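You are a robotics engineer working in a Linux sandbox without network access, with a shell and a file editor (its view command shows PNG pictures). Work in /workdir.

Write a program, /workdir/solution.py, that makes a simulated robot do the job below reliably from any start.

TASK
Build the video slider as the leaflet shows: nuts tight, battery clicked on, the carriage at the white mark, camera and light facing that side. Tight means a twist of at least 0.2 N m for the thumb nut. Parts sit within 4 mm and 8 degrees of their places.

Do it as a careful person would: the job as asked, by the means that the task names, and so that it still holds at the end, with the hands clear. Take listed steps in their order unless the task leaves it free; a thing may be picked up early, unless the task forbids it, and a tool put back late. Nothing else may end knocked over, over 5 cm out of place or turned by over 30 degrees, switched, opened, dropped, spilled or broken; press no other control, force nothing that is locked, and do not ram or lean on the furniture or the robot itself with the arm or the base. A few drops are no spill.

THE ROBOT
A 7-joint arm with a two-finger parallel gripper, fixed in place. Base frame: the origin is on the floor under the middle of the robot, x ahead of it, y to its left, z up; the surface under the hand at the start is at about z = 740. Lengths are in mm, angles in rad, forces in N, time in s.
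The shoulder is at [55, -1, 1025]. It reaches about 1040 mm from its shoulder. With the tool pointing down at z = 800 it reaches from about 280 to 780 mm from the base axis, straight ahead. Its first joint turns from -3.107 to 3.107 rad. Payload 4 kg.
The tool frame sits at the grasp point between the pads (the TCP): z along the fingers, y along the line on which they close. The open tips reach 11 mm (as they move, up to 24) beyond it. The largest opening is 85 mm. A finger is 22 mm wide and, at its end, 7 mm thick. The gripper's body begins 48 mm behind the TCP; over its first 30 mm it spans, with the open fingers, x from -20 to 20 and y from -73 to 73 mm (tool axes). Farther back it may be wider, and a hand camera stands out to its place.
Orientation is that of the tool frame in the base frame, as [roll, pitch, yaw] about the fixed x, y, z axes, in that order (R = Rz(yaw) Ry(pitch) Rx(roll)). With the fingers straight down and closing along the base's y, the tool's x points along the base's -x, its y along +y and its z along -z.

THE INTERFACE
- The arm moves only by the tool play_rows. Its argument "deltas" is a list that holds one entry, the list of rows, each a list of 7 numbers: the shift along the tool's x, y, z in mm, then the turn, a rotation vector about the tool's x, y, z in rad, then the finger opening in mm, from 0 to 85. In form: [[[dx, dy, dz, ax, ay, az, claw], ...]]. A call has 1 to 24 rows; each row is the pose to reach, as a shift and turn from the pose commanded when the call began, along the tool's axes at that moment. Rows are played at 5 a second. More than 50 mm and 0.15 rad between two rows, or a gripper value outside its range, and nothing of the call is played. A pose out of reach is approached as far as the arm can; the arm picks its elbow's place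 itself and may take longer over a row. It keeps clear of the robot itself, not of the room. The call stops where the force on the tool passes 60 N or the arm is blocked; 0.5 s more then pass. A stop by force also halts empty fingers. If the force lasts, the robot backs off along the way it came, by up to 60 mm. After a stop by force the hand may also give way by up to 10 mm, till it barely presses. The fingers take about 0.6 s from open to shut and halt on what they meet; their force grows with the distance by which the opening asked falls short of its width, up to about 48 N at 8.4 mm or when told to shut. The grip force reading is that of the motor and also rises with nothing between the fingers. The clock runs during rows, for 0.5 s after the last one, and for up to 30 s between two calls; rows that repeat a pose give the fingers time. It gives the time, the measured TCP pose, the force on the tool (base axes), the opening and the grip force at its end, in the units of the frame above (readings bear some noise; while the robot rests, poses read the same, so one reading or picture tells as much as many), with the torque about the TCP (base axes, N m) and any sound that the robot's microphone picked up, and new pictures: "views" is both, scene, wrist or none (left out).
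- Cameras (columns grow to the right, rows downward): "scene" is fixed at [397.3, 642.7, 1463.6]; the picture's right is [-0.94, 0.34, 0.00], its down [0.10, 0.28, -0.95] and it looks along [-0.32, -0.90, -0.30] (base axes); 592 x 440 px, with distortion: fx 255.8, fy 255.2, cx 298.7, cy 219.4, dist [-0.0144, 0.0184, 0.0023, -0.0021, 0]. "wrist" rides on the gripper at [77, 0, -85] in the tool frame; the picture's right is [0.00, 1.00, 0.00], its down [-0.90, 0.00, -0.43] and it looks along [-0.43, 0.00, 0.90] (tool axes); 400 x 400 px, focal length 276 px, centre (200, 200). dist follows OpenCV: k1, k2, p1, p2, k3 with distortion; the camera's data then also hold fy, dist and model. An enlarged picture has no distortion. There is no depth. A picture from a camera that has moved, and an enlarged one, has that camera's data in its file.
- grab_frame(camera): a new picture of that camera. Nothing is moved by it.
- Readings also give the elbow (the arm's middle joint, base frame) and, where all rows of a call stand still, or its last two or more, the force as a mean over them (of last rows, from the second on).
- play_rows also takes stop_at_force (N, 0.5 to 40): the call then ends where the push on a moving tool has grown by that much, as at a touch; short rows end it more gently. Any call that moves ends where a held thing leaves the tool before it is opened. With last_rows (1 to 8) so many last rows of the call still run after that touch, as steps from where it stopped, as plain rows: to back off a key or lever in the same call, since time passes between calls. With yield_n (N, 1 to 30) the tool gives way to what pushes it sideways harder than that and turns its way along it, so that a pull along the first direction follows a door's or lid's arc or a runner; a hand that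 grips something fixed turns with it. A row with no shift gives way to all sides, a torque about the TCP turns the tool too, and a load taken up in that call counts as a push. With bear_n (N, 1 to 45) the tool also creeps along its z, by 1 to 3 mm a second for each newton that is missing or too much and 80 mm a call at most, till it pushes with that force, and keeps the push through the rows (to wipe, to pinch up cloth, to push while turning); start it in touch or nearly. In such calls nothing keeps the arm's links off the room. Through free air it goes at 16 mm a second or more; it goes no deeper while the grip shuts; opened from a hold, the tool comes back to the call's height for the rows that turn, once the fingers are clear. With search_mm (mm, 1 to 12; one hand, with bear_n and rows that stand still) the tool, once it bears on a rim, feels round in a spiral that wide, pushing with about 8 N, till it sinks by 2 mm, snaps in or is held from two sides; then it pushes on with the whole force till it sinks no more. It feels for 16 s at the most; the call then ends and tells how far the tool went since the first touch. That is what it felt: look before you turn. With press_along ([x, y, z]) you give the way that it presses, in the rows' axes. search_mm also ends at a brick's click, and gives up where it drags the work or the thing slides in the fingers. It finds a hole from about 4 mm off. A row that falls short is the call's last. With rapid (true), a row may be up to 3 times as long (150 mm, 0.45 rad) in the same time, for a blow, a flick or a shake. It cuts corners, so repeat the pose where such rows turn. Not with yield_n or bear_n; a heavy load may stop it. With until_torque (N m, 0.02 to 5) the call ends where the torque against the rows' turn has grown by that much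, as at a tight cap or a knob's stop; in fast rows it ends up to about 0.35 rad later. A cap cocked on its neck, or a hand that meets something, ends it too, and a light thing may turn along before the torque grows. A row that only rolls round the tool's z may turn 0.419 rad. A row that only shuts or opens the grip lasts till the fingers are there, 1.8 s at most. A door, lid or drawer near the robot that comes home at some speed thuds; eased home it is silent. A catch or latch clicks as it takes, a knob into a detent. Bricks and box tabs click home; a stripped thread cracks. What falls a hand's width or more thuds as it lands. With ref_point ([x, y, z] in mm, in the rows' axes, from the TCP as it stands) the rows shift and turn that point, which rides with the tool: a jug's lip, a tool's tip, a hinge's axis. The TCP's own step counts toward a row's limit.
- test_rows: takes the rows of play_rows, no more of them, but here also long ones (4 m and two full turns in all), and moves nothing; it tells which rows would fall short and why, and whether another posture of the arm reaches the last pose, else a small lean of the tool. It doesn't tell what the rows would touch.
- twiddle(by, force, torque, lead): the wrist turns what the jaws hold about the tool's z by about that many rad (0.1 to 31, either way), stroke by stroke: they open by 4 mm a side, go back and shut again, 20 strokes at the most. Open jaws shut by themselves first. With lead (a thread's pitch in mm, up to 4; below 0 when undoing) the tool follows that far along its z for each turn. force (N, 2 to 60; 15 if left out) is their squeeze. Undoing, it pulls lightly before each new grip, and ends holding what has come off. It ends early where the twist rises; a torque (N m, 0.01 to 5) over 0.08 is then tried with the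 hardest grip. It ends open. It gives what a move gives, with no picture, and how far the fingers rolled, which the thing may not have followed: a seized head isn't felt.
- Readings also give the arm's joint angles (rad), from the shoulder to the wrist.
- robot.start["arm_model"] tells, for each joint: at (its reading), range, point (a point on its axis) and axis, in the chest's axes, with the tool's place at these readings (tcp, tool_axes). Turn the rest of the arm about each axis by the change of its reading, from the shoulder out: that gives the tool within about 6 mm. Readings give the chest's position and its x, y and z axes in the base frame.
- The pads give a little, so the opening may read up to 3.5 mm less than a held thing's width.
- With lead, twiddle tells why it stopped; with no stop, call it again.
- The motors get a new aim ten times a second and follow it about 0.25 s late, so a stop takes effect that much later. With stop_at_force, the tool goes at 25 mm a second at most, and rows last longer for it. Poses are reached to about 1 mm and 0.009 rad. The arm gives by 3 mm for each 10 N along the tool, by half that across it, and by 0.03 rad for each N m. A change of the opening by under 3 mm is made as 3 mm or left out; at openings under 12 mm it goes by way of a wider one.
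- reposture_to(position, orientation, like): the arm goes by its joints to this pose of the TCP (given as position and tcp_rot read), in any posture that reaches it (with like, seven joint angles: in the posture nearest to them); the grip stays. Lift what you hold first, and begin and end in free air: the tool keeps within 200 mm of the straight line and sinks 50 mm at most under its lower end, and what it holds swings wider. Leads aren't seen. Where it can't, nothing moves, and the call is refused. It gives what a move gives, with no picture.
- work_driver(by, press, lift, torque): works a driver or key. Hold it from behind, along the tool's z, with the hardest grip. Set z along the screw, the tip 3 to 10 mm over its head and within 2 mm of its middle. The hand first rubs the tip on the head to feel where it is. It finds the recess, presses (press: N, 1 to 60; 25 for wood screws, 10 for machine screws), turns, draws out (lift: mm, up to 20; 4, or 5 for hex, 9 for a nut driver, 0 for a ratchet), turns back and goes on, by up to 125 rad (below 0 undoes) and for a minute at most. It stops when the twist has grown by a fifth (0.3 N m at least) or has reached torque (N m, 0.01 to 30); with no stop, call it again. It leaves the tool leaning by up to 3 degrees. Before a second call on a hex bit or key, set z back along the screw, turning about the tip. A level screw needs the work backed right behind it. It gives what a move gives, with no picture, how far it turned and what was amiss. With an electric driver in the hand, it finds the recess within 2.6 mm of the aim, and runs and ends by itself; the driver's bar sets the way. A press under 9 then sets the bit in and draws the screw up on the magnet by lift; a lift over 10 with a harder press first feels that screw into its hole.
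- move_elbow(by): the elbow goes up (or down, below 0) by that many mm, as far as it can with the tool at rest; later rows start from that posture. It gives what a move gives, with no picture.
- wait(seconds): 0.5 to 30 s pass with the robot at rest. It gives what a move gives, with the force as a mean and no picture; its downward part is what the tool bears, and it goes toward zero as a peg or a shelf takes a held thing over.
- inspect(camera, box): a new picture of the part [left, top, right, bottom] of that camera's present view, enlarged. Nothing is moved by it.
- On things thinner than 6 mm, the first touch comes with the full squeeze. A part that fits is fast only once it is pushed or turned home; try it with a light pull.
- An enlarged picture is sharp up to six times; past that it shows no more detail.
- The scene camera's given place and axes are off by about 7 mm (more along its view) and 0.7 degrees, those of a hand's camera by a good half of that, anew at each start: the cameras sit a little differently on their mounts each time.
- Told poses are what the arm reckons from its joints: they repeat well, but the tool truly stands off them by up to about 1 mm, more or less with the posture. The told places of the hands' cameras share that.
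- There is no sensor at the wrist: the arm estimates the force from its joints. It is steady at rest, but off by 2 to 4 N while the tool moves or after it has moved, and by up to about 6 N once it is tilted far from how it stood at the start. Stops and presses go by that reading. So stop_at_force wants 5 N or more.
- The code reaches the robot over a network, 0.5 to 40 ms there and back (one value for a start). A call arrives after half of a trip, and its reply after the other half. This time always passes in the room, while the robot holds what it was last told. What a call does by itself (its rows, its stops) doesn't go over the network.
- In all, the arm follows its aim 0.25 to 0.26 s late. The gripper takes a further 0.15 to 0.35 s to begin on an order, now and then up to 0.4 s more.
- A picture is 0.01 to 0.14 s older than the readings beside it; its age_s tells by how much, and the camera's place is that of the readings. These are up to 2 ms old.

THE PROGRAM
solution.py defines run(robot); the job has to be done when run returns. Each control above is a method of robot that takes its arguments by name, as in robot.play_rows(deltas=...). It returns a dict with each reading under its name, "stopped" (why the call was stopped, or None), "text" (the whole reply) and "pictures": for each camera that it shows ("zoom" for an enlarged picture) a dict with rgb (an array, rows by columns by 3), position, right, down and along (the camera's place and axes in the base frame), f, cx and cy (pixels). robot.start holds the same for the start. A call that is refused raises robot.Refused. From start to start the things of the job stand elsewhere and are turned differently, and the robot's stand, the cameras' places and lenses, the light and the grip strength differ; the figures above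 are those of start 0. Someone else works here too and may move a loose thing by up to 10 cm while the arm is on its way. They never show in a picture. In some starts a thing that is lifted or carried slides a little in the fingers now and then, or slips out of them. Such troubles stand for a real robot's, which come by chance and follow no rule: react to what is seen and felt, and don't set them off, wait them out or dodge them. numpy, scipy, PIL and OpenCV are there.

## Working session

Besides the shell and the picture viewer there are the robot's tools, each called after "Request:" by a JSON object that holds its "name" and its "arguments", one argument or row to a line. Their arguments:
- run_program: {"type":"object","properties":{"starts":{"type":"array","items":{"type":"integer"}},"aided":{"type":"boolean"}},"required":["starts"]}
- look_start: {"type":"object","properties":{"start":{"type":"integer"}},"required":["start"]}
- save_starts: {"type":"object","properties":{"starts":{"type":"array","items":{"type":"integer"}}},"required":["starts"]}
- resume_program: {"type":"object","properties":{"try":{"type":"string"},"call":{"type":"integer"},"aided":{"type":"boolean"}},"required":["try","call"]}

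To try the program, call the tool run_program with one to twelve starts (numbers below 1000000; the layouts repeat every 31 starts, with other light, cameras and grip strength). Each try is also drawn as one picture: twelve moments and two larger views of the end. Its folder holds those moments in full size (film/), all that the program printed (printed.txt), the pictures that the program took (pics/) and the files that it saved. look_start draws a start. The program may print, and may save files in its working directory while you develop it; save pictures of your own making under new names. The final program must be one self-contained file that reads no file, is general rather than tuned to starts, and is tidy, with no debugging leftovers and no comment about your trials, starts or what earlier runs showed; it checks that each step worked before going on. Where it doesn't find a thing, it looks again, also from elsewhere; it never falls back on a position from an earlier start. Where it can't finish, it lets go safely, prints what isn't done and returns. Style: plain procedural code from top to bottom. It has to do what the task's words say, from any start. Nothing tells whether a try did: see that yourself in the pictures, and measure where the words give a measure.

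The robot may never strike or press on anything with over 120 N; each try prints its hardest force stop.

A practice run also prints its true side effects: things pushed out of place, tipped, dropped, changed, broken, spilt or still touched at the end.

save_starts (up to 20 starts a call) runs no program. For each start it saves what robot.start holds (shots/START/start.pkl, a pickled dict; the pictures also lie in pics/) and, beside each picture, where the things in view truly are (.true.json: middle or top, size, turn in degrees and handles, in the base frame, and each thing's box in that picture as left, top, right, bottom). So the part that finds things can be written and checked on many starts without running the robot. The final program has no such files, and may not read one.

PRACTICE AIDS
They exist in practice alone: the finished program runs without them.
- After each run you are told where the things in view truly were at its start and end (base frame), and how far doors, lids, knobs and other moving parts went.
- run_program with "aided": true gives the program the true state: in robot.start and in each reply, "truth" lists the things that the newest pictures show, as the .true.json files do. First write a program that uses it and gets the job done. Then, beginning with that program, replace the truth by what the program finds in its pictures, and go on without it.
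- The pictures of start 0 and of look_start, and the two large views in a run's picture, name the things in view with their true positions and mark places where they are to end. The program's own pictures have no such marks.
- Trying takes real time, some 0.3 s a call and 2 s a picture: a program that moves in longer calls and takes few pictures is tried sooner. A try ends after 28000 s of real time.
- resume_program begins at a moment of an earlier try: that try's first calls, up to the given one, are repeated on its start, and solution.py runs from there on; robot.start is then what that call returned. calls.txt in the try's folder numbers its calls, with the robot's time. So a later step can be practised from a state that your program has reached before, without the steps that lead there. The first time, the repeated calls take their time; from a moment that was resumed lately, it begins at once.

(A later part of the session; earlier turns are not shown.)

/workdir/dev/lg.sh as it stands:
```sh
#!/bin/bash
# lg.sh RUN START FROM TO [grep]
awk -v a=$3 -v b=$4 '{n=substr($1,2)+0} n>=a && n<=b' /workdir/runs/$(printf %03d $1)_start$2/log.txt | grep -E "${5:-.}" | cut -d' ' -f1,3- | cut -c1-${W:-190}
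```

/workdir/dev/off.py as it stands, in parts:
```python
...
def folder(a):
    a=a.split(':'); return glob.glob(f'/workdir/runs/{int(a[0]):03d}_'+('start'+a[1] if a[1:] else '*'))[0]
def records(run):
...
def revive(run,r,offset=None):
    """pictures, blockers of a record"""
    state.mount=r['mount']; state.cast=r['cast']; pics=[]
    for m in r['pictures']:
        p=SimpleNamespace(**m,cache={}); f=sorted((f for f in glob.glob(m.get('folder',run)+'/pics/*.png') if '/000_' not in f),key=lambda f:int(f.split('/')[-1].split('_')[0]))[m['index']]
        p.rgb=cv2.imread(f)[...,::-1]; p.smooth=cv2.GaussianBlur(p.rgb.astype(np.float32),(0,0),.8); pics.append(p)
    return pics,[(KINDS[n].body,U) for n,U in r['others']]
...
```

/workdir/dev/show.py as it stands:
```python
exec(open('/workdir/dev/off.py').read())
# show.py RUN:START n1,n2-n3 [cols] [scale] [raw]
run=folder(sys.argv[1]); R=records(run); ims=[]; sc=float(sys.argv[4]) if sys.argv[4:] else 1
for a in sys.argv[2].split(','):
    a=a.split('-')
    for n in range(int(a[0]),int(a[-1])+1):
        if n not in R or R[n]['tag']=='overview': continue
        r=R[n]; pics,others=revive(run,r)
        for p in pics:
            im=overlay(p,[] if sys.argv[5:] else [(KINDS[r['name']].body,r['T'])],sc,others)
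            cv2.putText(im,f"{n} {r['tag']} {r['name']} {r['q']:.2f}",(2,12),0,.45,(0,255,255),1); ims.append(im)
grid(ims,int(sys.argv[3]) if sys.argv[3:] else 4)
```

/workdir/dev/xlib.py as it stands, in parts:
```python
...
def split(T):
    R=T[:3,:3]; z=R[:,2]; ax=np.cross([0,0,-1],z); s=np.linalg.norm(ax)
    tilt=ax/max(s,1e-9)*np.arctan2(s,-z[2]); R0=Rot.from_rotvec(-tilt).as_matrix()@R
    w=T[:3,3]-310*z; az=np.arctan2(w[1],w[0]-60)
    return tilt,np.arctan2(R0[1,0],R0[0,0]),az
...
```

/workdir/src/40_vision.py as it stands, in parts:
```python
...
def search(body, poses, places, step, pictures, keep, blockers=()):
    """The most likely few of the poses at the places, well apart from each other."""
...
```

View /workdir/runs/020_start33/film.png

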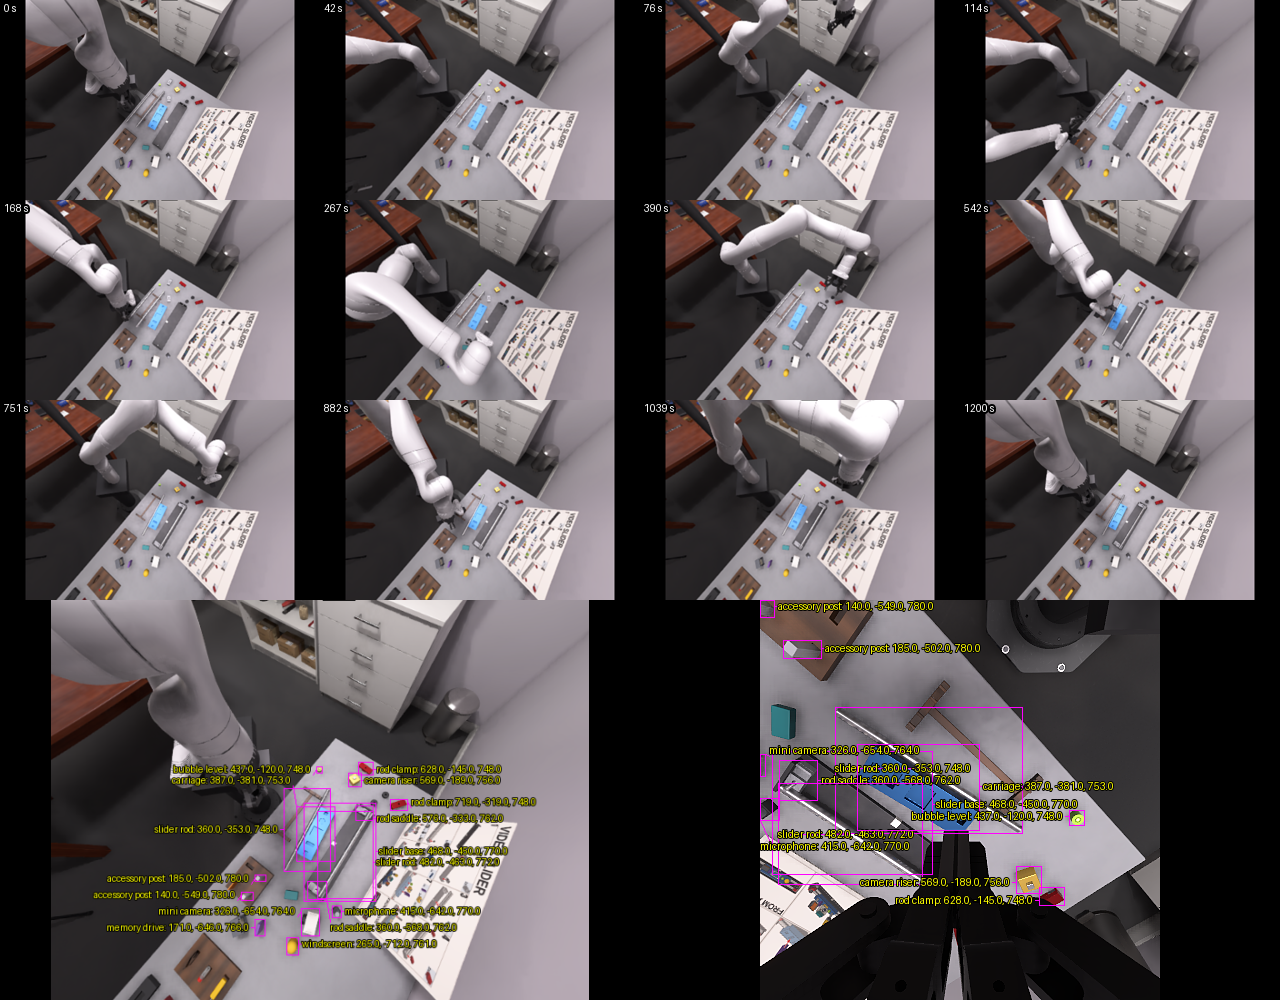

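```bash
cd /workdir; grep -E "STOP|slipped" runs/01[6-9]_*/log.txt runs/020_*/log.txt | cut -c1-110; echo; W=210 dev/lg.sh 20 37 470 630 | head -20; echo;  W=210 dev/lg.sh 20 41 410 570 | head -20
```

```text
runs/018_start12/log.txt:#146 282s STOP stopped in row 11: the held thing left the tool; the commanded pose is
runs/019_start16/log.txt:#511 1413s STOP stopped in row 12: the held thing left the tool; the commanded pose i
runs/019_start18/log.txt:#479 1352s STOP stopped in row 5: the held thing left the tool; the commanded pose is
runs/019_start18/log.txt:#794 1827s STOP stopped in row 5: the held thing left the tool; the commanded pose is
runs/019_start19/log.txt:#690 1764s STOP stopped in row 5: the held thing left the tool; the commanded pose is
runs/019_start32/log.txt:#590 1607s STOP stopped in row 12: the held thing left the tool; the commanded pose i
runs/019_start32/log.txt:#827 2050s STOP stopped in row 5: the held thing left the tool; the commanded pose is
runs/020_start37/log.txt:#815 1500s STOP stopped in row 4: the held thing left the tool; the commanded pose is
runs/020_start44/log.txt:#333 711s STOP stopped in row 7: the held thing left the tool; the commanded pose is 

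#472 DROPPED nut [385 -476 835]
#473 TROUBLE dropped nut
#479 sides 0.50 0.15 [0 -0 1] | 0.50 0.16 [0.2 -0 -1] | 0.50 0.13 [-0.7 0 0.7] | 0.50 0.14 [0 -0 1] | 0.20 0.07 [1 -0 0] |
#479 fit64 examine nut q 0.15 [384.6 -476.6 740.1] 2 
#491 spotted nut ((0.23 [465 -610 746] [-0.7 0 0.7]) (0.21 [241 -361 758] [-0 -0.1 -1]) (0.19 [438 -626 746] [-0.7 0 0.7]) (0.14 [352 -442 740] [-0 0 1]))
#491 spotted nut ((0.31 [449 -415 794] [1 -0 0]) (0.30 [389 -443 814] [1 0 -0]) (0.30 [313 -517 814] [1 0 -0.1]) (0.30 [427 -441 814] [1 -0 0]))
#495 sides 2.20 0.34 [1 0 -0] | 2.20 0.34 [1 -0 -0] | 0.70 0.13 [-0 0 -1] | 0.40 0.09 [-0.8 -0 0.7] | 0.40 0.08 [-0.1 0.1 1] |
#495 fit65 examine nut q 0.34 [453.5 -402.6 796.7] 2 
#499 sides 2.50 0.36 [1 0 -0] | 2.20 0.31 [1 0 0] | 0.90 0.17 [-0.6 -0 0.8] | 0.50 0.10 [-0 -0.1 1] | 0.40 0.08 [-0 0 -1] |
#499 fit66 examine nut q 0.36 [388.4 -442 812.7] 2 
#503 sides 1.60 0.27 [1 0 -0.2] | 1.10 0.21 [1 0 -0.1] | 0.50 0.11 [-0.8 -0 0.6] | 0.30 0.07 [0 -0.1 1] | 0.20 0.05 [-0 -0 -1] |
#503 fit67 examine nut q 0.27 [334.8 -517.8 813.2] 2 
#565 spotted nut ((0.08 [-91 -770 740] [0 0 1]))
#565 spotted nut ((0.16 [-92 -778 752] [1 -0 0]) (0.14 [829 -536 746] [-0.8 0 0.6]) (0.11 [-93 -770 757] [0 0.1 -1]) (0.02 [-139 -712 751] [1 0 -0]))
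#626 spotted nut ((0.13 [-145 -303 740] [0 -0 1]) (0.07 [-94 -774 740] [-0 -0 1]))
#626 spotted nut ((0.29 [859 -514 746] [-0.8 0 0.6]) (0.13 [-140 -318 757] [0.1 -0 -1]) (0.08 [379 -217 757] [-0 -0 -1]) (0.05 [-91 -779 749] [1 0 0]))
#626 TROUBLE the nut cannot be found

#411 SOUND {'heard': 'thud'}
#411 DROPPED nut [778 -369 864]
#412 TROUBLE dropped nut
#418 sides 0.40 0.11 [0 -0 1] | 0.40 0.11 [0 -0 1] | 0.40 0.09 [1 0 -0] | 0.30 0.08 [0 -0 -1] | 0.30 0.08 [-0.7 0 0.7] |
#418 fit65 examine nut q 0.11 [784.3 -356.7 740.1] 2 
#430 spotted nut ((0.32 [858 -271 752] [1 0 -0.1]) (0.28 [785 -198 752] [1 0 -0.1]) (0.21 [869 -287 746] [-0.7 0 0.7]) (0.18 [721 -340 747] [-0.7 -0 0.7]))
#435 sides 0.60 0.12 [1 0 -0.1] | 0.50 0.10 [-0.6 -0 0.8] | 0.50 0.12 [0 -0 1] | 0.40 0.09 [1 0 -0] | 0.30 0.07 [0.1 -0 -1] |
#435 fit66 examine nut q 0.12 [862.5 -282.5 751.8] 2 
#435 spotted nut ((0.32 [701 -408 815] [1 -0 -0.1]) (0.31 [713 -408 773] [1 0 0]) (0.29 [714 -408 794] [1 -0 0]) (0.29 [714 -408 794] [1 -0 0]))
#439 sides 1.90 0.30 [1 -0 -0] | 1.70 0.26 [1 0 -0] | 1.00 0.17 [-0.7 -0 0.7] | 0.40 0.09 [-0.1 -0 1] | 0.30 0.06 [0 0 -1] |
#439 fit67 examine nut q 0.30 [689.1 -409.7 813.8] 2 
#443 sides 1.60 0.24 [1 -0 -0] | 1.50 0.22 [1 0 -0] | 0.90 0.29 [0 0 1] | 0.90 0.26 [0.2 0.1 -1] | 0.60 0.12 [-0.7 -0 0.7] |
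#443 fit68 examine nut q 0.24 [711.5 -412.1 773.6] 2 
#504 spotted nut ((0.15 [31 -816 740] [0 -0 1]) (0.12 [11 -739 740] [-0 0 1]) (0.07 [844 -266 740] [0 -0 1]) (0.00 [813 -571 740] [0 0 1]))
#504 spotted nut ((0.19 [12 -743 755] [1 -0 -0]) (0.16 [27 -817 756] [0 -0 -1]) (0.11 [383 -225 748] [1 0 -0.1]) (0.10 [7 -739 757] [0 0.1 -1]))
#565 spotted nut ((0.09 [7 -736 740] [-0 0 1]) (0.06 [29 -815 740] [0 -0 1]) (0.00 [813 -571 740] [0 0 1]) (0.00 [680 -739 740] [0 0 1]))
#565 spotted nut ((0.24 [154 -914 748] [-0.8 -0 0.6]) (0.16 [15 -740 753] [1 -0 0]) (0.09 [11 -736 756] [-0 0 -1]) (0.07 [23 -811 744] [-0.7 -0 0.7]))
#565 TROUBLE the nut cannot be found
```

```bash
cd /workdir && W=210 dev/lg.sh 20 38 670 870 | head -14; echo;  W=210 dev/lg.sh 20 48 450 630 | head -12; echo; W=210 dev/lg.sh 20 34 547 592 | grep -v "spot \[" | head -30; echo; W=210 dev/lg.sh 20 44 1046 1112 | grep -v "spot \[" | head -50
```

```text
#672 DROPPED carriage [502 -419 835]
#673 TROUBLE dropped carriage
#683 fit92 examine base q 0.82 [509 -473.9 739.4] 4 [-0.15 0.22 -0.34]
#687 sides 5.40 0.37 [0 -0 1] | 5.40 0.36 [0 -0 1] | 5.20 0.36 [-0 -1 -0] | 5.20 0.36 [0 1 -0] | 4.80 0.30 [0 0 -1] |
#687 fit93 examine carriage q 0.37 [490.3 -417.7 740] 2 [-0.69 0.32 -16.32]
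#699 spotted carriage ((0.43 [490 -419 766] [-0 -0 -1]) (0.06 [537 -332 769] [0 1 0]) (0.04 [546 -356 768] [0 -1 -0]))
#703 sides 6.20 0.47 [-0 -1 -0] | 5.50 0.33 [-0 0.2 -1] | 5.30 0.42 [0 1 0] | 5.20 0.36 [0 -0 1] | 4.90 0.31 [-0 0.1 -1] |
#707 sides 10.50 0.47 [0 -1 0] | 9.80 0.44 [0 1 0] | 9.60 0.44 [-0 1 0] | 8.20 0.37 [0 -0 1] | 3.00 0.17 [0 0.1 -1] |
#707 fit94 examine carriage q 0.47 [499.6 -426.4 767.4] 4 [-0.41 0.59 -1.07]
#707 spotted carriage ((0.47 [536 -424 809] [0 1 -0]) (0.46 [515 -443 809] [-0 1 0]) (0.45 [491 -419 780] [-0 -0.1 -1]) (0.43 [515 -443 809] [-0 1 0]))
#711 sides 7.80 0.46 [0.1 1 -0] | 6.30 0.41 [-0 -1 -0] | 5.60 0.37 [-0 -1 -0] | 3.90 0.22 [-0 0.2 -1] | 1.70 0.15 [0 -0 1] |
#715 sides 8.30 0.40 [-0 1 0] | 8.00 0.37 [-0 -1 -0] | 6.10 0.30 [0.1 1 -0] | 5.10 0.19 [-0 -0.1 -1] | 2.30 0.14 [0 0.1 1] |
#715 fit95 examine carriage q 0.40 [521.5 -441.8 786.5] 4 [21.51 -14.8 17.79]
#719 sides 12.70 0.61 [-0 -1 -0] | 9.30 0.58 [0 1 0] | 7.60 0.40 [0 -0.2 1] | 5.10 0.28 [0 -0 -1] | 3.80 0.31 [-0.1 1 0] |

#451 DROPPED carriage [486 -385 835]
#452 TROUBLE dropped carriage
#461 fit65 examine base q 0.83 [509 -402.8 739.5] 4 [-0.15 0.26 -0.28]
#465 sides 8.40 0.54 [-0 -1 0] | 6.90 0.39 [-0 0 -1] | 6.10 0.47 [0 -1 -0] | 4.40 0.34 [-0 0 1] | 4.20 0.33 [0 0 1] |
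#469 sides 8.80 0.42 [-0 1 -0] | 8.60 0.41 [-0 1 -0] | 7.40 0.37 [-0 -1 -0] | 5.90 0.28 [-0 -0.1 -1] | 5.50 0.30 [0 -0 1] |
#469 fit66 examine carriage q 0.42 [484.4 -386.3 769.7] 4 [-0.54 0.74 -0.37]
#481 spotted carriage ((0.07 [500 -431 768] [-0 -1 0.1]) (0.06 [508 -297 765] [-0 -0 -1]))
#481 spotted carriage ((0.40 [486 -416 794] [-0 1 0]) (0.40 [481 -425 782] [-0 1 0]) (0.39 [479 -380 824] [-0 0 -1]) (0.38 [501 -400 790] [-0 1 0]))
#485 sides 3.10 0.20 [-0 -0 -1] | 2.90 0.27 [-0 -1 -0] | 1.70 0.14 [-0 1 -0] | 1.50 0.13 [-0 0.1 1] | 1.20 0.11 [-0 -1 0] |
#485 fit67 examine carriage q 0.20 [489.1 -413.7 788] 2 [12.71 -35.7 5.3]
#489 sides 6.10 0.43 [0.1 -1 0] | 5.40 0.35 [0 -0 -1] | 1.10 0.09 [0.1 1 -0] | 1.10 0.09 [0 1 -0] | 1.00 0.11 [-0 0 1] |
#493 sides 5.30 0.28 [0.1 -1 0.1] | 2.00 0.11 [-0 1 -0.1] | 1.70 0.10 [-0 1 -0.1] | 1.00 0.08 [0 -0 1] | 0.90 0.06 [0 -0 -1] |

#548 DROPPED drive [415 -469 836]
#549 TROUBLE dropped drive
#554 sides 0.00 0.00 [0 -0 1] | 0.00 0.00 [0 -0 1] | -0.10 -0.05 [0 1 -0] | -0.10 -0.05 [1 0 -0] |
#554 fit90 examine drive q 0.00 [415.5 -470.1 740.1] 2 [-53.52 155.89 21.1]
#566 spotted drive ((0.89 [478 -602 745] [1 -0 -0]) (0.48 [476 -607 740] [0 -0 1]) (0.46 [451 -647 755] [0 1 -0]) (0.44 [464 -613 740] [-0 0 1]))
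#570 sides 9.90 0.92 [1 -0 -0] | 9.90 0.91 [1 0 0] | 1.30 0.25 [0 1 -0] | 0.70 0.19 [-0 -0 1] |
#570 fit91 examine drive q 0.92 [459.8 -650.2 744.8] 2 [0.02 0.09 -0.24]
#570 plan drive none
#570 plan drive none
#582 plan drive none
#582 plan drive skew [0.12 -0 0.25] width 30 spare 15 tcp [25.02 0 34.71] tilt 0.19 0.13 roll -1.22 -1.80 stretch 696 496
#586 fit92 refit drive q 0.97 [478.3 -601.4 744.6] 1.00 [-0.08 -0.07 -0.24] [0.15 0.3 -0.32]
#588 grip drive opening 21.70 width 30
#590 TROUBLE the fingers missed the drive

#1047 DROPPED battery [364 -452 925]
#1048 TROUBLE dropped battery
#1054 sides 0.00 0.00 [-0 0 1] | 0.00 0.00 [0 -0 1] | -0.10 -0.05 [1 0 0] | -0.20 -0.05 [-0 1 0] |
#1054 fit162 examine battery q 0.00 [364.3 -451.9 740.1] 2 
#1066 spotted battery ((0.89 [301 -363 753] [-0 1 0]) (0.48 [321 -359 762] [1 -0 -0]) (0.38 [308 -357 740] [0 0 1]) (0.36 [316 -352 762] [1 0 -0]))
#1072 sides 9.20 0.93 [0 1 -0] | 9.20 0.93 [0 1 -0] | 5.30 0.64 [0 -0 1] | 2.50 0.40 [1 -0.1 -0] |
#1072 fit163 examine battery q 0.93 [302.3 -362 753.1] 2 
#1072 plan battery skew [0 -0 0] width 44 spare 15 tcp [0 10.83 29.76] tilt 1.05 0.52 roll -2.76 -2.66 stretch 528 449
#1076 fit164 refit battery q 0.94 [303 -362 753.1] 1.00 [-0.42 0.06 0.47] 
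#1078 grip battery opening 44.00 width 44
#1079 fit165 hold firm battery 0.96 [0.2 0 0.3] [0 -4 -0] true 
#1083 fit166 hold firm battery 0.98 [0.1 0 0.1] [-0 0 1] true 
#1083 fit167 host camera q 0.85 [466.6 -432.5 816] 1.00 [0.58 -0.36 -0] [0.51 -0.57 -0.26]
#1084 above [0.97 -0.25 5.43] [-3 -2 4] F (-0.80 1.50 -0.50) op 44.00 
#1085 landed [-0.66 -0.36 -0.16] [-4 2 2] F (-0.70 0.20 3.40) op 44.00 
#1086 pushed [-0.97 -0.22 -0.35] [-5 4 3] F (-0.80 1.60 5.90) op 44.00 
#1093 fit168 seated battery q 0.97 [466.3 -432.5 859.8] [-0.44 -0.04 -0.7] [-2 2 10] 
#1096 press 2.00 (0.20 1.30 3.00) -0.74
#1097 press 4.50 (-0.20 1.70 6.10) -0.74
#1098 press 7.00 (-1.20 2.50 10.40) -0.84
#1099 press 9.50 (-1.00 2.40 12.60) -0.84
#1100 press 12.00 (-2.20 3.40 17.00) -0.94
#1101 press 14.50 (-2.80 4.00 19.90) -0.94
#1102 press 17.00 (-3.90 4.90 24.40) -0.94
#1103 press 19.50 (-4.50 5.40 27.30) -0.94
#1104 press 22.00 (-4.50 5.50 31.40) -1.14
#1105 press 24.50 (-4.20 6.10 34.30) -1.14
#1106 press 27.00 (-5.00 6.90 38.60) -1.14
#1107 press 29.50 (-5.40 7.30 41.50) -1.14
#1108 press 32.00 (-5.90 7.60 44.70) -0.84
#1109 press 34.50 (-6.10 7.30 48.60) -0.84
#1110 press 37.00 (-6.90 8.10 52.80) -0.84
#1111 TROUBLE the battery does not click
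```

```bash
cd /workdir && export OMP_NUM_THREADS=1 && python3 dev/show.py 20:38 94 4 1 && cp tmp/a.png tmp/b1.png && python3 dev/show.py 20:48 66 4 1 && cp tmp/a.png tmp/b2.png && python3 dev/show.py 20:37 51,52,53 4 1 && python3 -c "
import cv2,numpy as np
a=[cv2.imread(f'/workdir/tmp/{n}.png')[:400] for n in ('b1','b2','a')]
cv2.imwrite('/workdir/tmp/a.png',np.vstack(a))"
```

```text
(no output)
```

View /workdir/tmp/a.png

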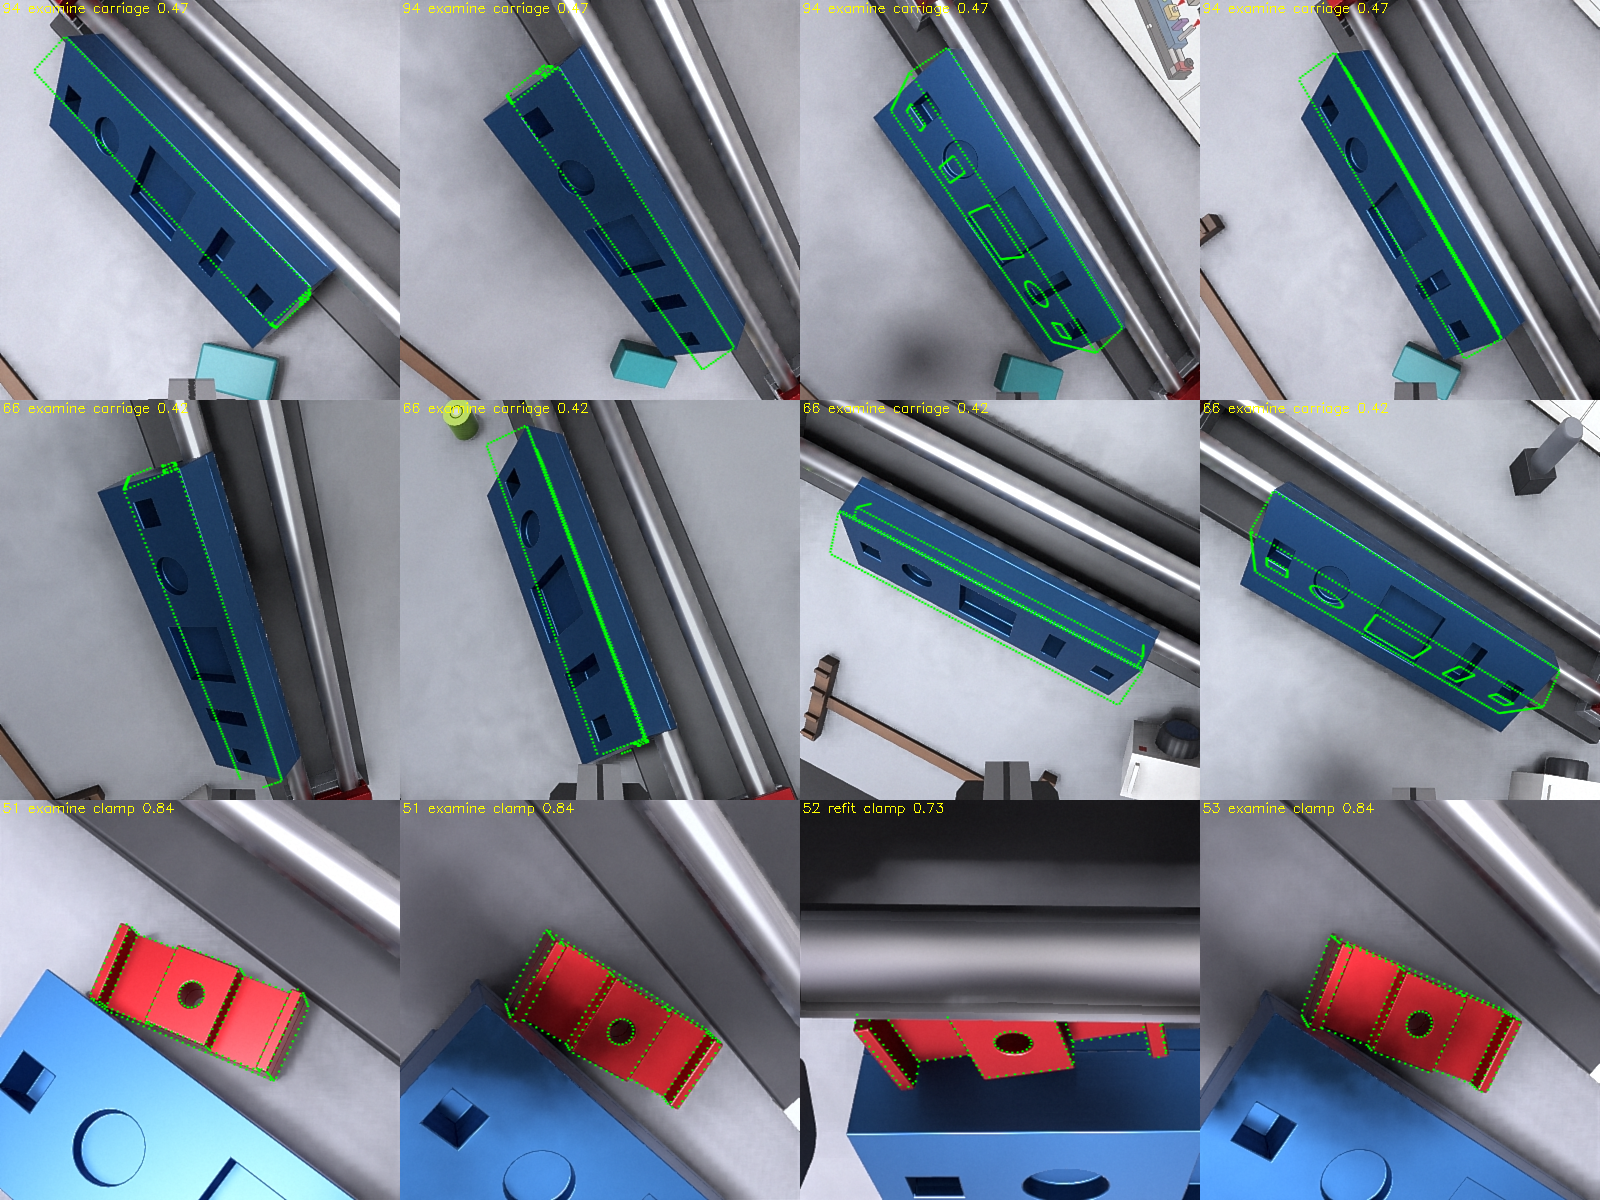

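```bash
cd /workdir && export OMP_NUM_THREADS=1 && cat > dev/raw.py <<'E'
import sys,glob,cv2,numpy as np,re
# raw.py RUN:START call_from call_to [cols] [scale] [stride]: the pictures taken between two calls
a=sys.argv[1].split(':'); run=glob.glob(f'/workdir/runs/{int(a[0]):03d}_'+('start'+a[1] if a[1:] else '*'))[0]
calls=[int(l.split()[0].strip('.:')) for l in open(run+'/calls.txt') if re.search('grab_frame|inspect',l)]
fs=sorted((f for f in glob.glob(run+'/pics/*.png') if '/000_' not in f),key=lambda f:int(f.split('/')[-1].split('_')[0]))
cols=int(sys.argv[4]) if sys.argv[4:] else 3; sc=float(sys.argv[5]) if sys.argv[5:] else 1; st=int(sys.argv[6]) if sys.argv[6:] else 1
ims=[]
for c,f in [(c,f) for c,f in zip(calls,fs) if int(sys.argv[2])<=c<=int(sys.argv[3])][::st]:
    im=cv2.resize(cv2.imread(f),(int(400*sc),)*2,interpolation=cv2.INTER_AREA); cv2.putText(im,str(c),(2,12),0,.45,(0,255,255),1); ims.append(im)
while len(ims)%cols: ims.append(ims[0]*0)
cv2.imwrite('/workdir/tmp/a.png',np.vstack([np.hstack(ims[i:i+cols]) for i in range(0,len(ims),cols)]))
E
head -3 runs/020_start37/calls.txt; python3 dev/raw.py 20:37 480 491 3 1 3 && cp tmp/a.png tmp/b1.png; python3 dev/raw.py 20:41 419 430 3 1 3 && cp tmp/a.png tmp/b2.png; python3 dev/show.py 20:34 92,93 3 1; python3 -c "
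import cv2,numpy as np
a=[cv2.imread(f'/workdir/tmp/{n}.png')[:400] for n in ('b1','b2','a')]
cv2.imwrite('/workdir/tmp/a.png',np.vstack(a))"
```

```text
1 2.4 s play_rows
2 2.4 s grab_frame
3 5.0 s play_rows
```

View /workdir/tmp/a.png

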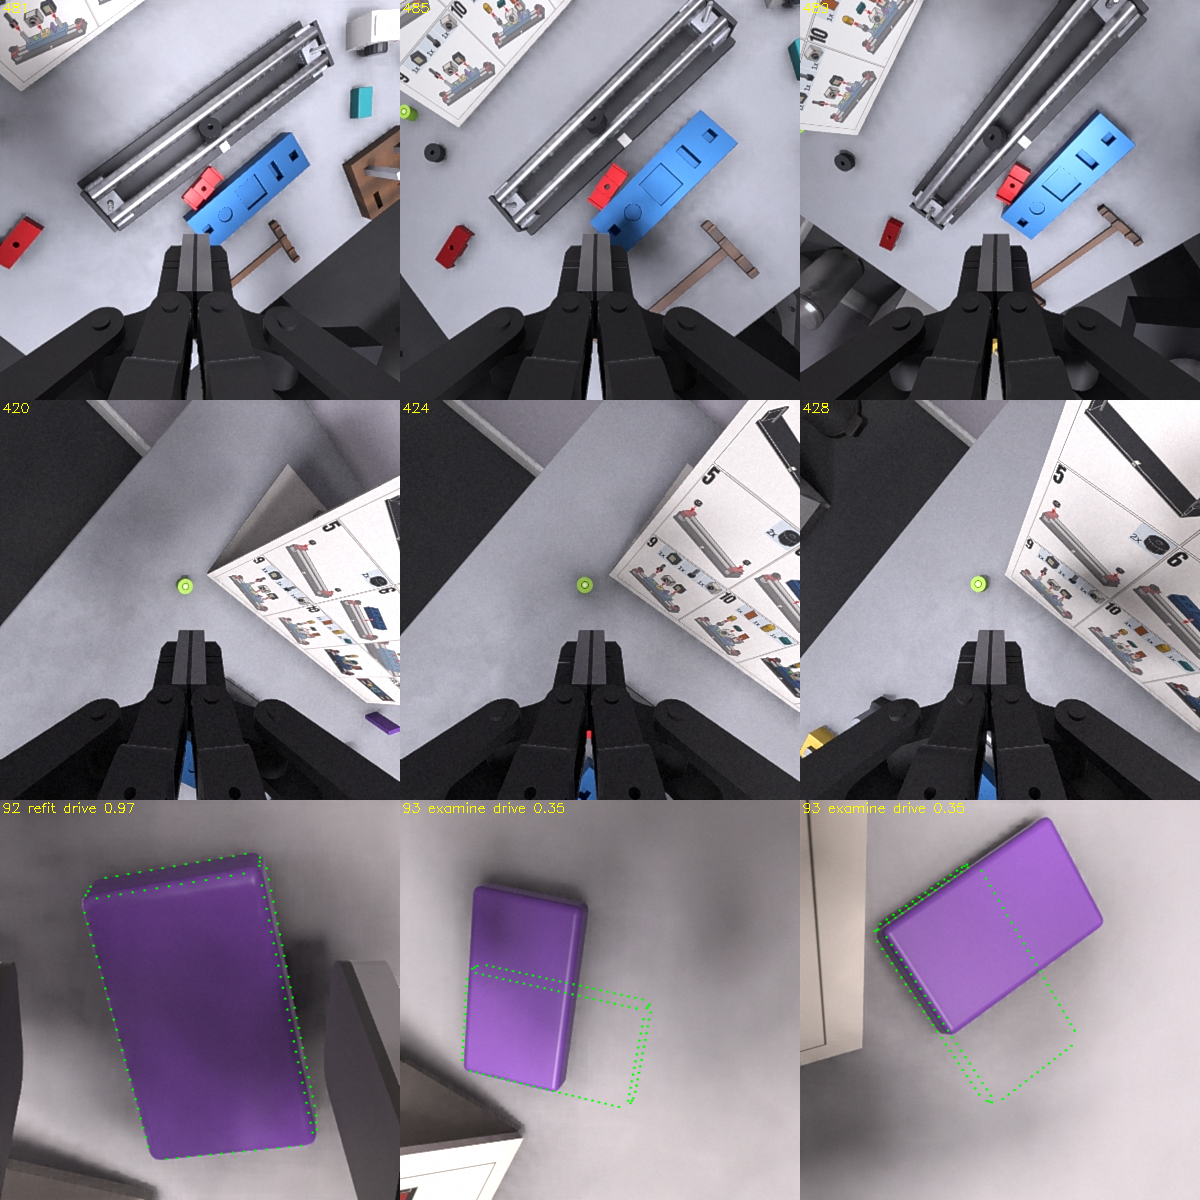

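```bash
cd /workdir && for f in 018_start12 019_start16 019_start18 019_start19 019_start32 020_start37 020_start44; do echo == $f; grep -B4 -A8 " STOP " runs/$f/log.txt | grep -E "refit|STOP|examine|position|SOUND" | cut -c1-105; done 2>&1 | head -70
```

```text
== 018_start12
#141 274s fit19 refit saddle q 0.91 [611.9 -108.4 740.4] 1.00 [-0.13 -0.66 0.14] [-0.16 0.57 0.12]
#146 282s SOUND {'heard': 'thud'}
#146 282s STOP stopped in row 11: the held thing left the tool; the commanded pose is now the measured on
position: [613.0, -129.1, 857.3]
== 019_start16
#506 1405s fit74 refit level q 0.97 [607.3 -110.8 739.6] 1.00 [0 0.13 -0.05] [-0.73 0.21 -0.39]
#511 1413s SOUND {'heard': 'thud'}
#511 1413s STOP stopped in row 12: the held thing left the tool; the commanded pose is now the measured o
position: [577.4, -278.2, 865.0]
== 019_start18
#475 1346s fit73 refit riser q 0.98 [750.9 19.8 739.2] 1.00 [-0.88 -0.15 -0.21] [-1.11 0.79 -0.83]
#479 1352s STOP stopped in row 5: the held thing left the tool; the commanded pose is now the measured on
position: [752.7, 22.0, 798.8]
#790 1821s fit152 refit camera q 0.81 [555.6 -452.5 739.4] 1.00 [-0.12 -0.4 -0.12] [0.45 0.62 -0.84]
#794 1827s STOP stopped in row 5: the held thing left the tool; the commanded pose is now the measured on
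position: [555.4, -452.6, 809.3]
== 019_start19
#686 1758s fit121 refit filter q 0.99 [70.8 -515.4 743.9] 0.63 [0.69 0.19 0] 
#690 1764s STOP stopped in row 5: the held thing left the tool; the commanded pose is now the measured on
position: [73.8, -516.7, 836.9]
== 019_start32
#585 1599s fit97 refit post q 0.99 [581.4 28.7 744.5] 0.79 [-0.17 -0.05 0.03] [-0.55 1.09 -0.54]
#590 1607s SOUND {'heard': 'thud'}
#590 1607s STOP stopped in row 12: the held thing left the tool; the commanded pose is now the measured o
position: [544.1, 114.7, 933.7]
#823 2045s fit143 refit filter q 0.95 [532.3 -7.6 743.9] 0.63 [0.45 0.47 -0.02] 
#827 2050s STOP stopped in row 5: the held thing left the tool; the commanded pose is now the measured on
position: [534.8, -5.6, 836.9]
== 020_start37
#811 1495s fit75 refit clamp q 0.95 [370.4 -405.6 755.3] 0.68 [-0.46 1.44 -0.11] [-1.54 -0.65 -0.45]
#815 1500s STOP stopped in row 4: the held thing left the tool; the commanded pose is now the measured on
position: [377.0, -409.9, 782.0]
== 020_start44
#328 704s fit50 refit nut q 0.77 [468.9 -235.5 740] 1.00 [-0.31 -0.06 -0.03] 
#333 711s SOUND {'heard': 'thud'}
#333 711s STOP stopped in row 7: the held thing left the tool; the commanded pose is now the measured one
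position: [493.2, -253.8, 862.7]
```

```bash
cd /workdir && export OMP_NUM_THREADS=1 && python3 dev/show.py 20:44 163,164,166,167,168 4 0.8 raw; grep -A14 "===== battery" runs/020_start34/log.txt | grep -E "spotted|sides" | cut -c1-150; grep -E "press|SOUND|landed|pushed" runs/019_start32/log.txt | tail -32 | grep -B8 -A1 snap | cut -c1-120
```

```text
#810 2004s sides 2.20 0.35 [0 0 1] | 2.20 0.34 [-0 0 1] | 1.50 0.27 [-0 1 -0.1] | -0.10 -0.04 [1 0 -0] |
#822 2017s spotted battery ((0.88 [325 -430 740] [-0 0 1]) (0.68 [321 -425 749] [-0 1 0]) (0.58 [320 -426 753] [-0.1 1 -0]) (0.49 [322 -424 762] [1 -0
#827 2032s sides 9.60 0.96 [-0 0 1] | 9.40 0.95 [-0 -0 1] | 3.20 0.48 [1 -0 0] | 2.90 0.42 [-0.1 1 -0] |
#797 1996s pushed [-0.08 0.49 0.5] [1 -3 -3] F (-2.40 -0.10 4.00) op 26.00 
#808 2020s press 2.00 (-2.00 -0.70 5.10) 0.17
#809 2021s press 4.50 (-2.40 -1.20 8.20) 0.07
#810 2022s press 7.00 (-3.00 -1.90 12.20) -0.03
#811 2023s press 9.50 (-2.70 -2.40 15.30) -0.13
#812 2024s press 12.00 (-3.00 -2.90 18.40) -0.13
#813 2025s press 14.50 (-4.00 -3.60 22.90) -0.23
#814 2026s press 17.00 (-4.80 -4.20 26.00) -0.43
#815 2026s SOUND {'heard': 'snap'}
#815 2026s press 19.50 (-4.20 -5.20 30.30) -1.33
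```

View /workdir/tmp/a.png

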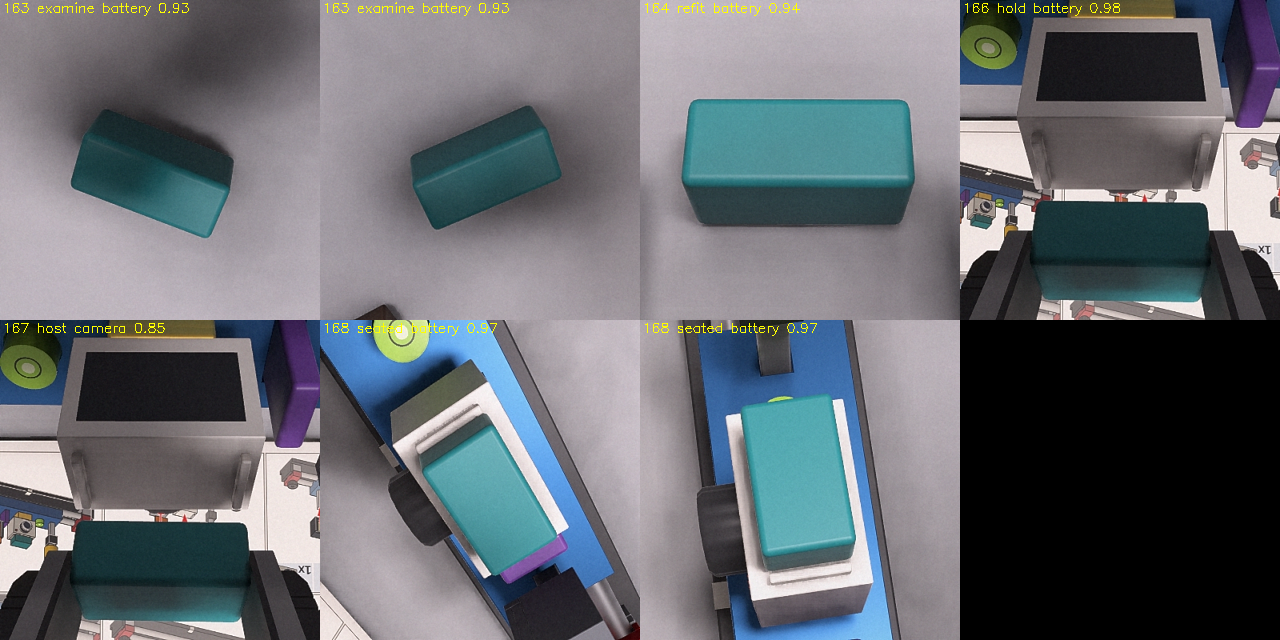

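```bash
cd /workdir && cp -r src tmp/src_020 && ls runs/020_start37/pics | sed -n '1,6p' && cat dev/ed.py dev/plan.py dev/mc2.py && cat runs/020_start37/pics/$(ls runs/020_start37/pics | grep json | sed -n 5p) | head -c 600
```

```text
000_scene.json
000_scene.png
000_wrist.json
000_wrist.png
002_wrist.json
002_wrist.png
def sub(path, a, b):
    path='/workdir/'+path; s=open(path).read(); assert s.count(a)>=1, (path,a); open(path,'w').write(s.replace(a,b,1))
def swap(path, name, text):
    """replace a top-level function"""
    import re
    path='/workdir/'+path; s=open(path).read(); a=s.index(f'\ndef {name}(')+1
    m=re.search(r'\n\n\n(?=\S)',s[a:]); b=a+m.start()+1 if m else len(s)
    open(path,'w').write(s[:a]+text.strip('\n')+'\n'+s[b:] if text.strip() else s[:a]+s[b+2:])
exec(open('/workdir/dev/off.py').read())
def restore(f):
    S=pickle.load(open(f,'rb'))
    state.things=[thing(n,T) for n,T,_,_ in S['things']]
    for t,(_,_,h,seat) in zip(state.things,S['things']): t.host,t.seat=None if h is None else state.things[h],seat
    state.built={k:state.things[i] for k,i in S['built'].items()}; state.held=None; state.shoulder=np.array([58,0,1025.]); state.ahead=S['ahead']
def show(part,way):
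    if not way: return print(part.name,'none')
    A,B=way.take[0]@way.approach,way.target@way.hold
    print(part.name,way.grip.across,way.take[1],way.hold[:3,3],'tilt',np.arccos(-A[2,2]).round(2),np.arccos(-B[2,2]).round(2),'crowd',crowding(A,way.grip.width,way.grip.width+way.take[1],blockers_of(part)))
if __name__=='__main__':
  for f,title in (('017_start5/state_647.pkl','microphone'),('017_start7/state_357.pkl','right nut')):
    restore('/workdir/runs/'+f); job=STEPS[title]; part=[t for t in named(job.name) if t.host is None][0]; host=state.built[job.host]
    t=time.time(); show(part,plan_grip(part,[host.T@job.seat@S for S in part.kind.alike],job.entry+10,.6,[])); print(time.time()-t)
    t=time.time(); show(part,plan_grip(part,[part.T@S for S in part.kind.alike],25,1.15,[])); print(time.time()-t)
"""Can tumbled parts be righted?  mc2.py SEED [kinds]"""
__name__='x'
exec(open('/workdir/dev/plan.py').read())
rng=np.random.default_rng(int(sys.argv[1])); log=lambda *a:None
runs=[r for r in sorted(glob.glob('/workdir/runs/019_*')) if len(glob.glob(r+'/state_*'))>=21]
look_around=lambda p:[]
locate=lambda p:[]
trace=[]
def take(part,way):
    A=way.take[0]@way.approach; B=way.target@way.hold
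    trace.append(f"{part.name[:3]} w{way.grip.width:.0f} {np.arccos(min(1,-A[2,2])):.2f}>{np.arccos(min(1,-B[2,2])):.2f}"+('s' if norm(way.approach-way.hold)>1e-6 else '')); state.cur=part
def set_down(T): state.cur.T=T
for k,(title,job) in enumerate(STEPS.items()):
    if title.startswith(('left','back','front','carr')) or sys.argv[2:] and job.name not in sys.argv[2:]: continue
    for stance in [T for T in resting(KINDS[job.name]) if T[2,2]<.9]:
        run=runs[rng.integers(len(runs))]
        fs=sorted(glob.glob(run+'/state_*.pkl'),key=lambda f:int(f.split('_')[-1][:-4]))
        restore(fs[k]); state.work_area=pickle.load(open(fs[k],'rb'))['extra']['work_area']
        part=[t for t in named(job.name) if t.host is None][0]; host=state.built[job.host]; a,b=part.T[:3,3],(host.T@job.seat)[:3,3]
        for _ in range(200):
            p=a+(b-a)*rng.uniform(0,1)+rng.normal(0,30,3)
            part.T=pose((*p[:2],0),Z*rng.uniform(0,TURN))@stance
            if gap_to(part.body,part.T,blockers_of(part))>5: break
        g=gap_to(part.body,part.T,blockers_of(part)); trace.clear(); t0=time.time()
        try: fetch(part,[host.T@job.seat@S for S in part.kind.alike],job.entry+10); r='ok'
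        except Trouble as e: r='FAIL'
        print(r,job.name,stance[2,:3].round(1),'gap',round(g),'r',round(norm(p[:2]-(58,0))),trace,f'{time.time()-t0:.0f}s',flush=True)
{"position": [216.1, -364.5, 1013.1], "right": [-0.5929, 0.7277, -0.3449], "down": [0.6326, 0.6859, 0.3596], "along": [0.4983, -0.005, -0.8671], "f": 449.7, "cx": 213.9, "cy": 326.5, "age_s": 0.022}
```

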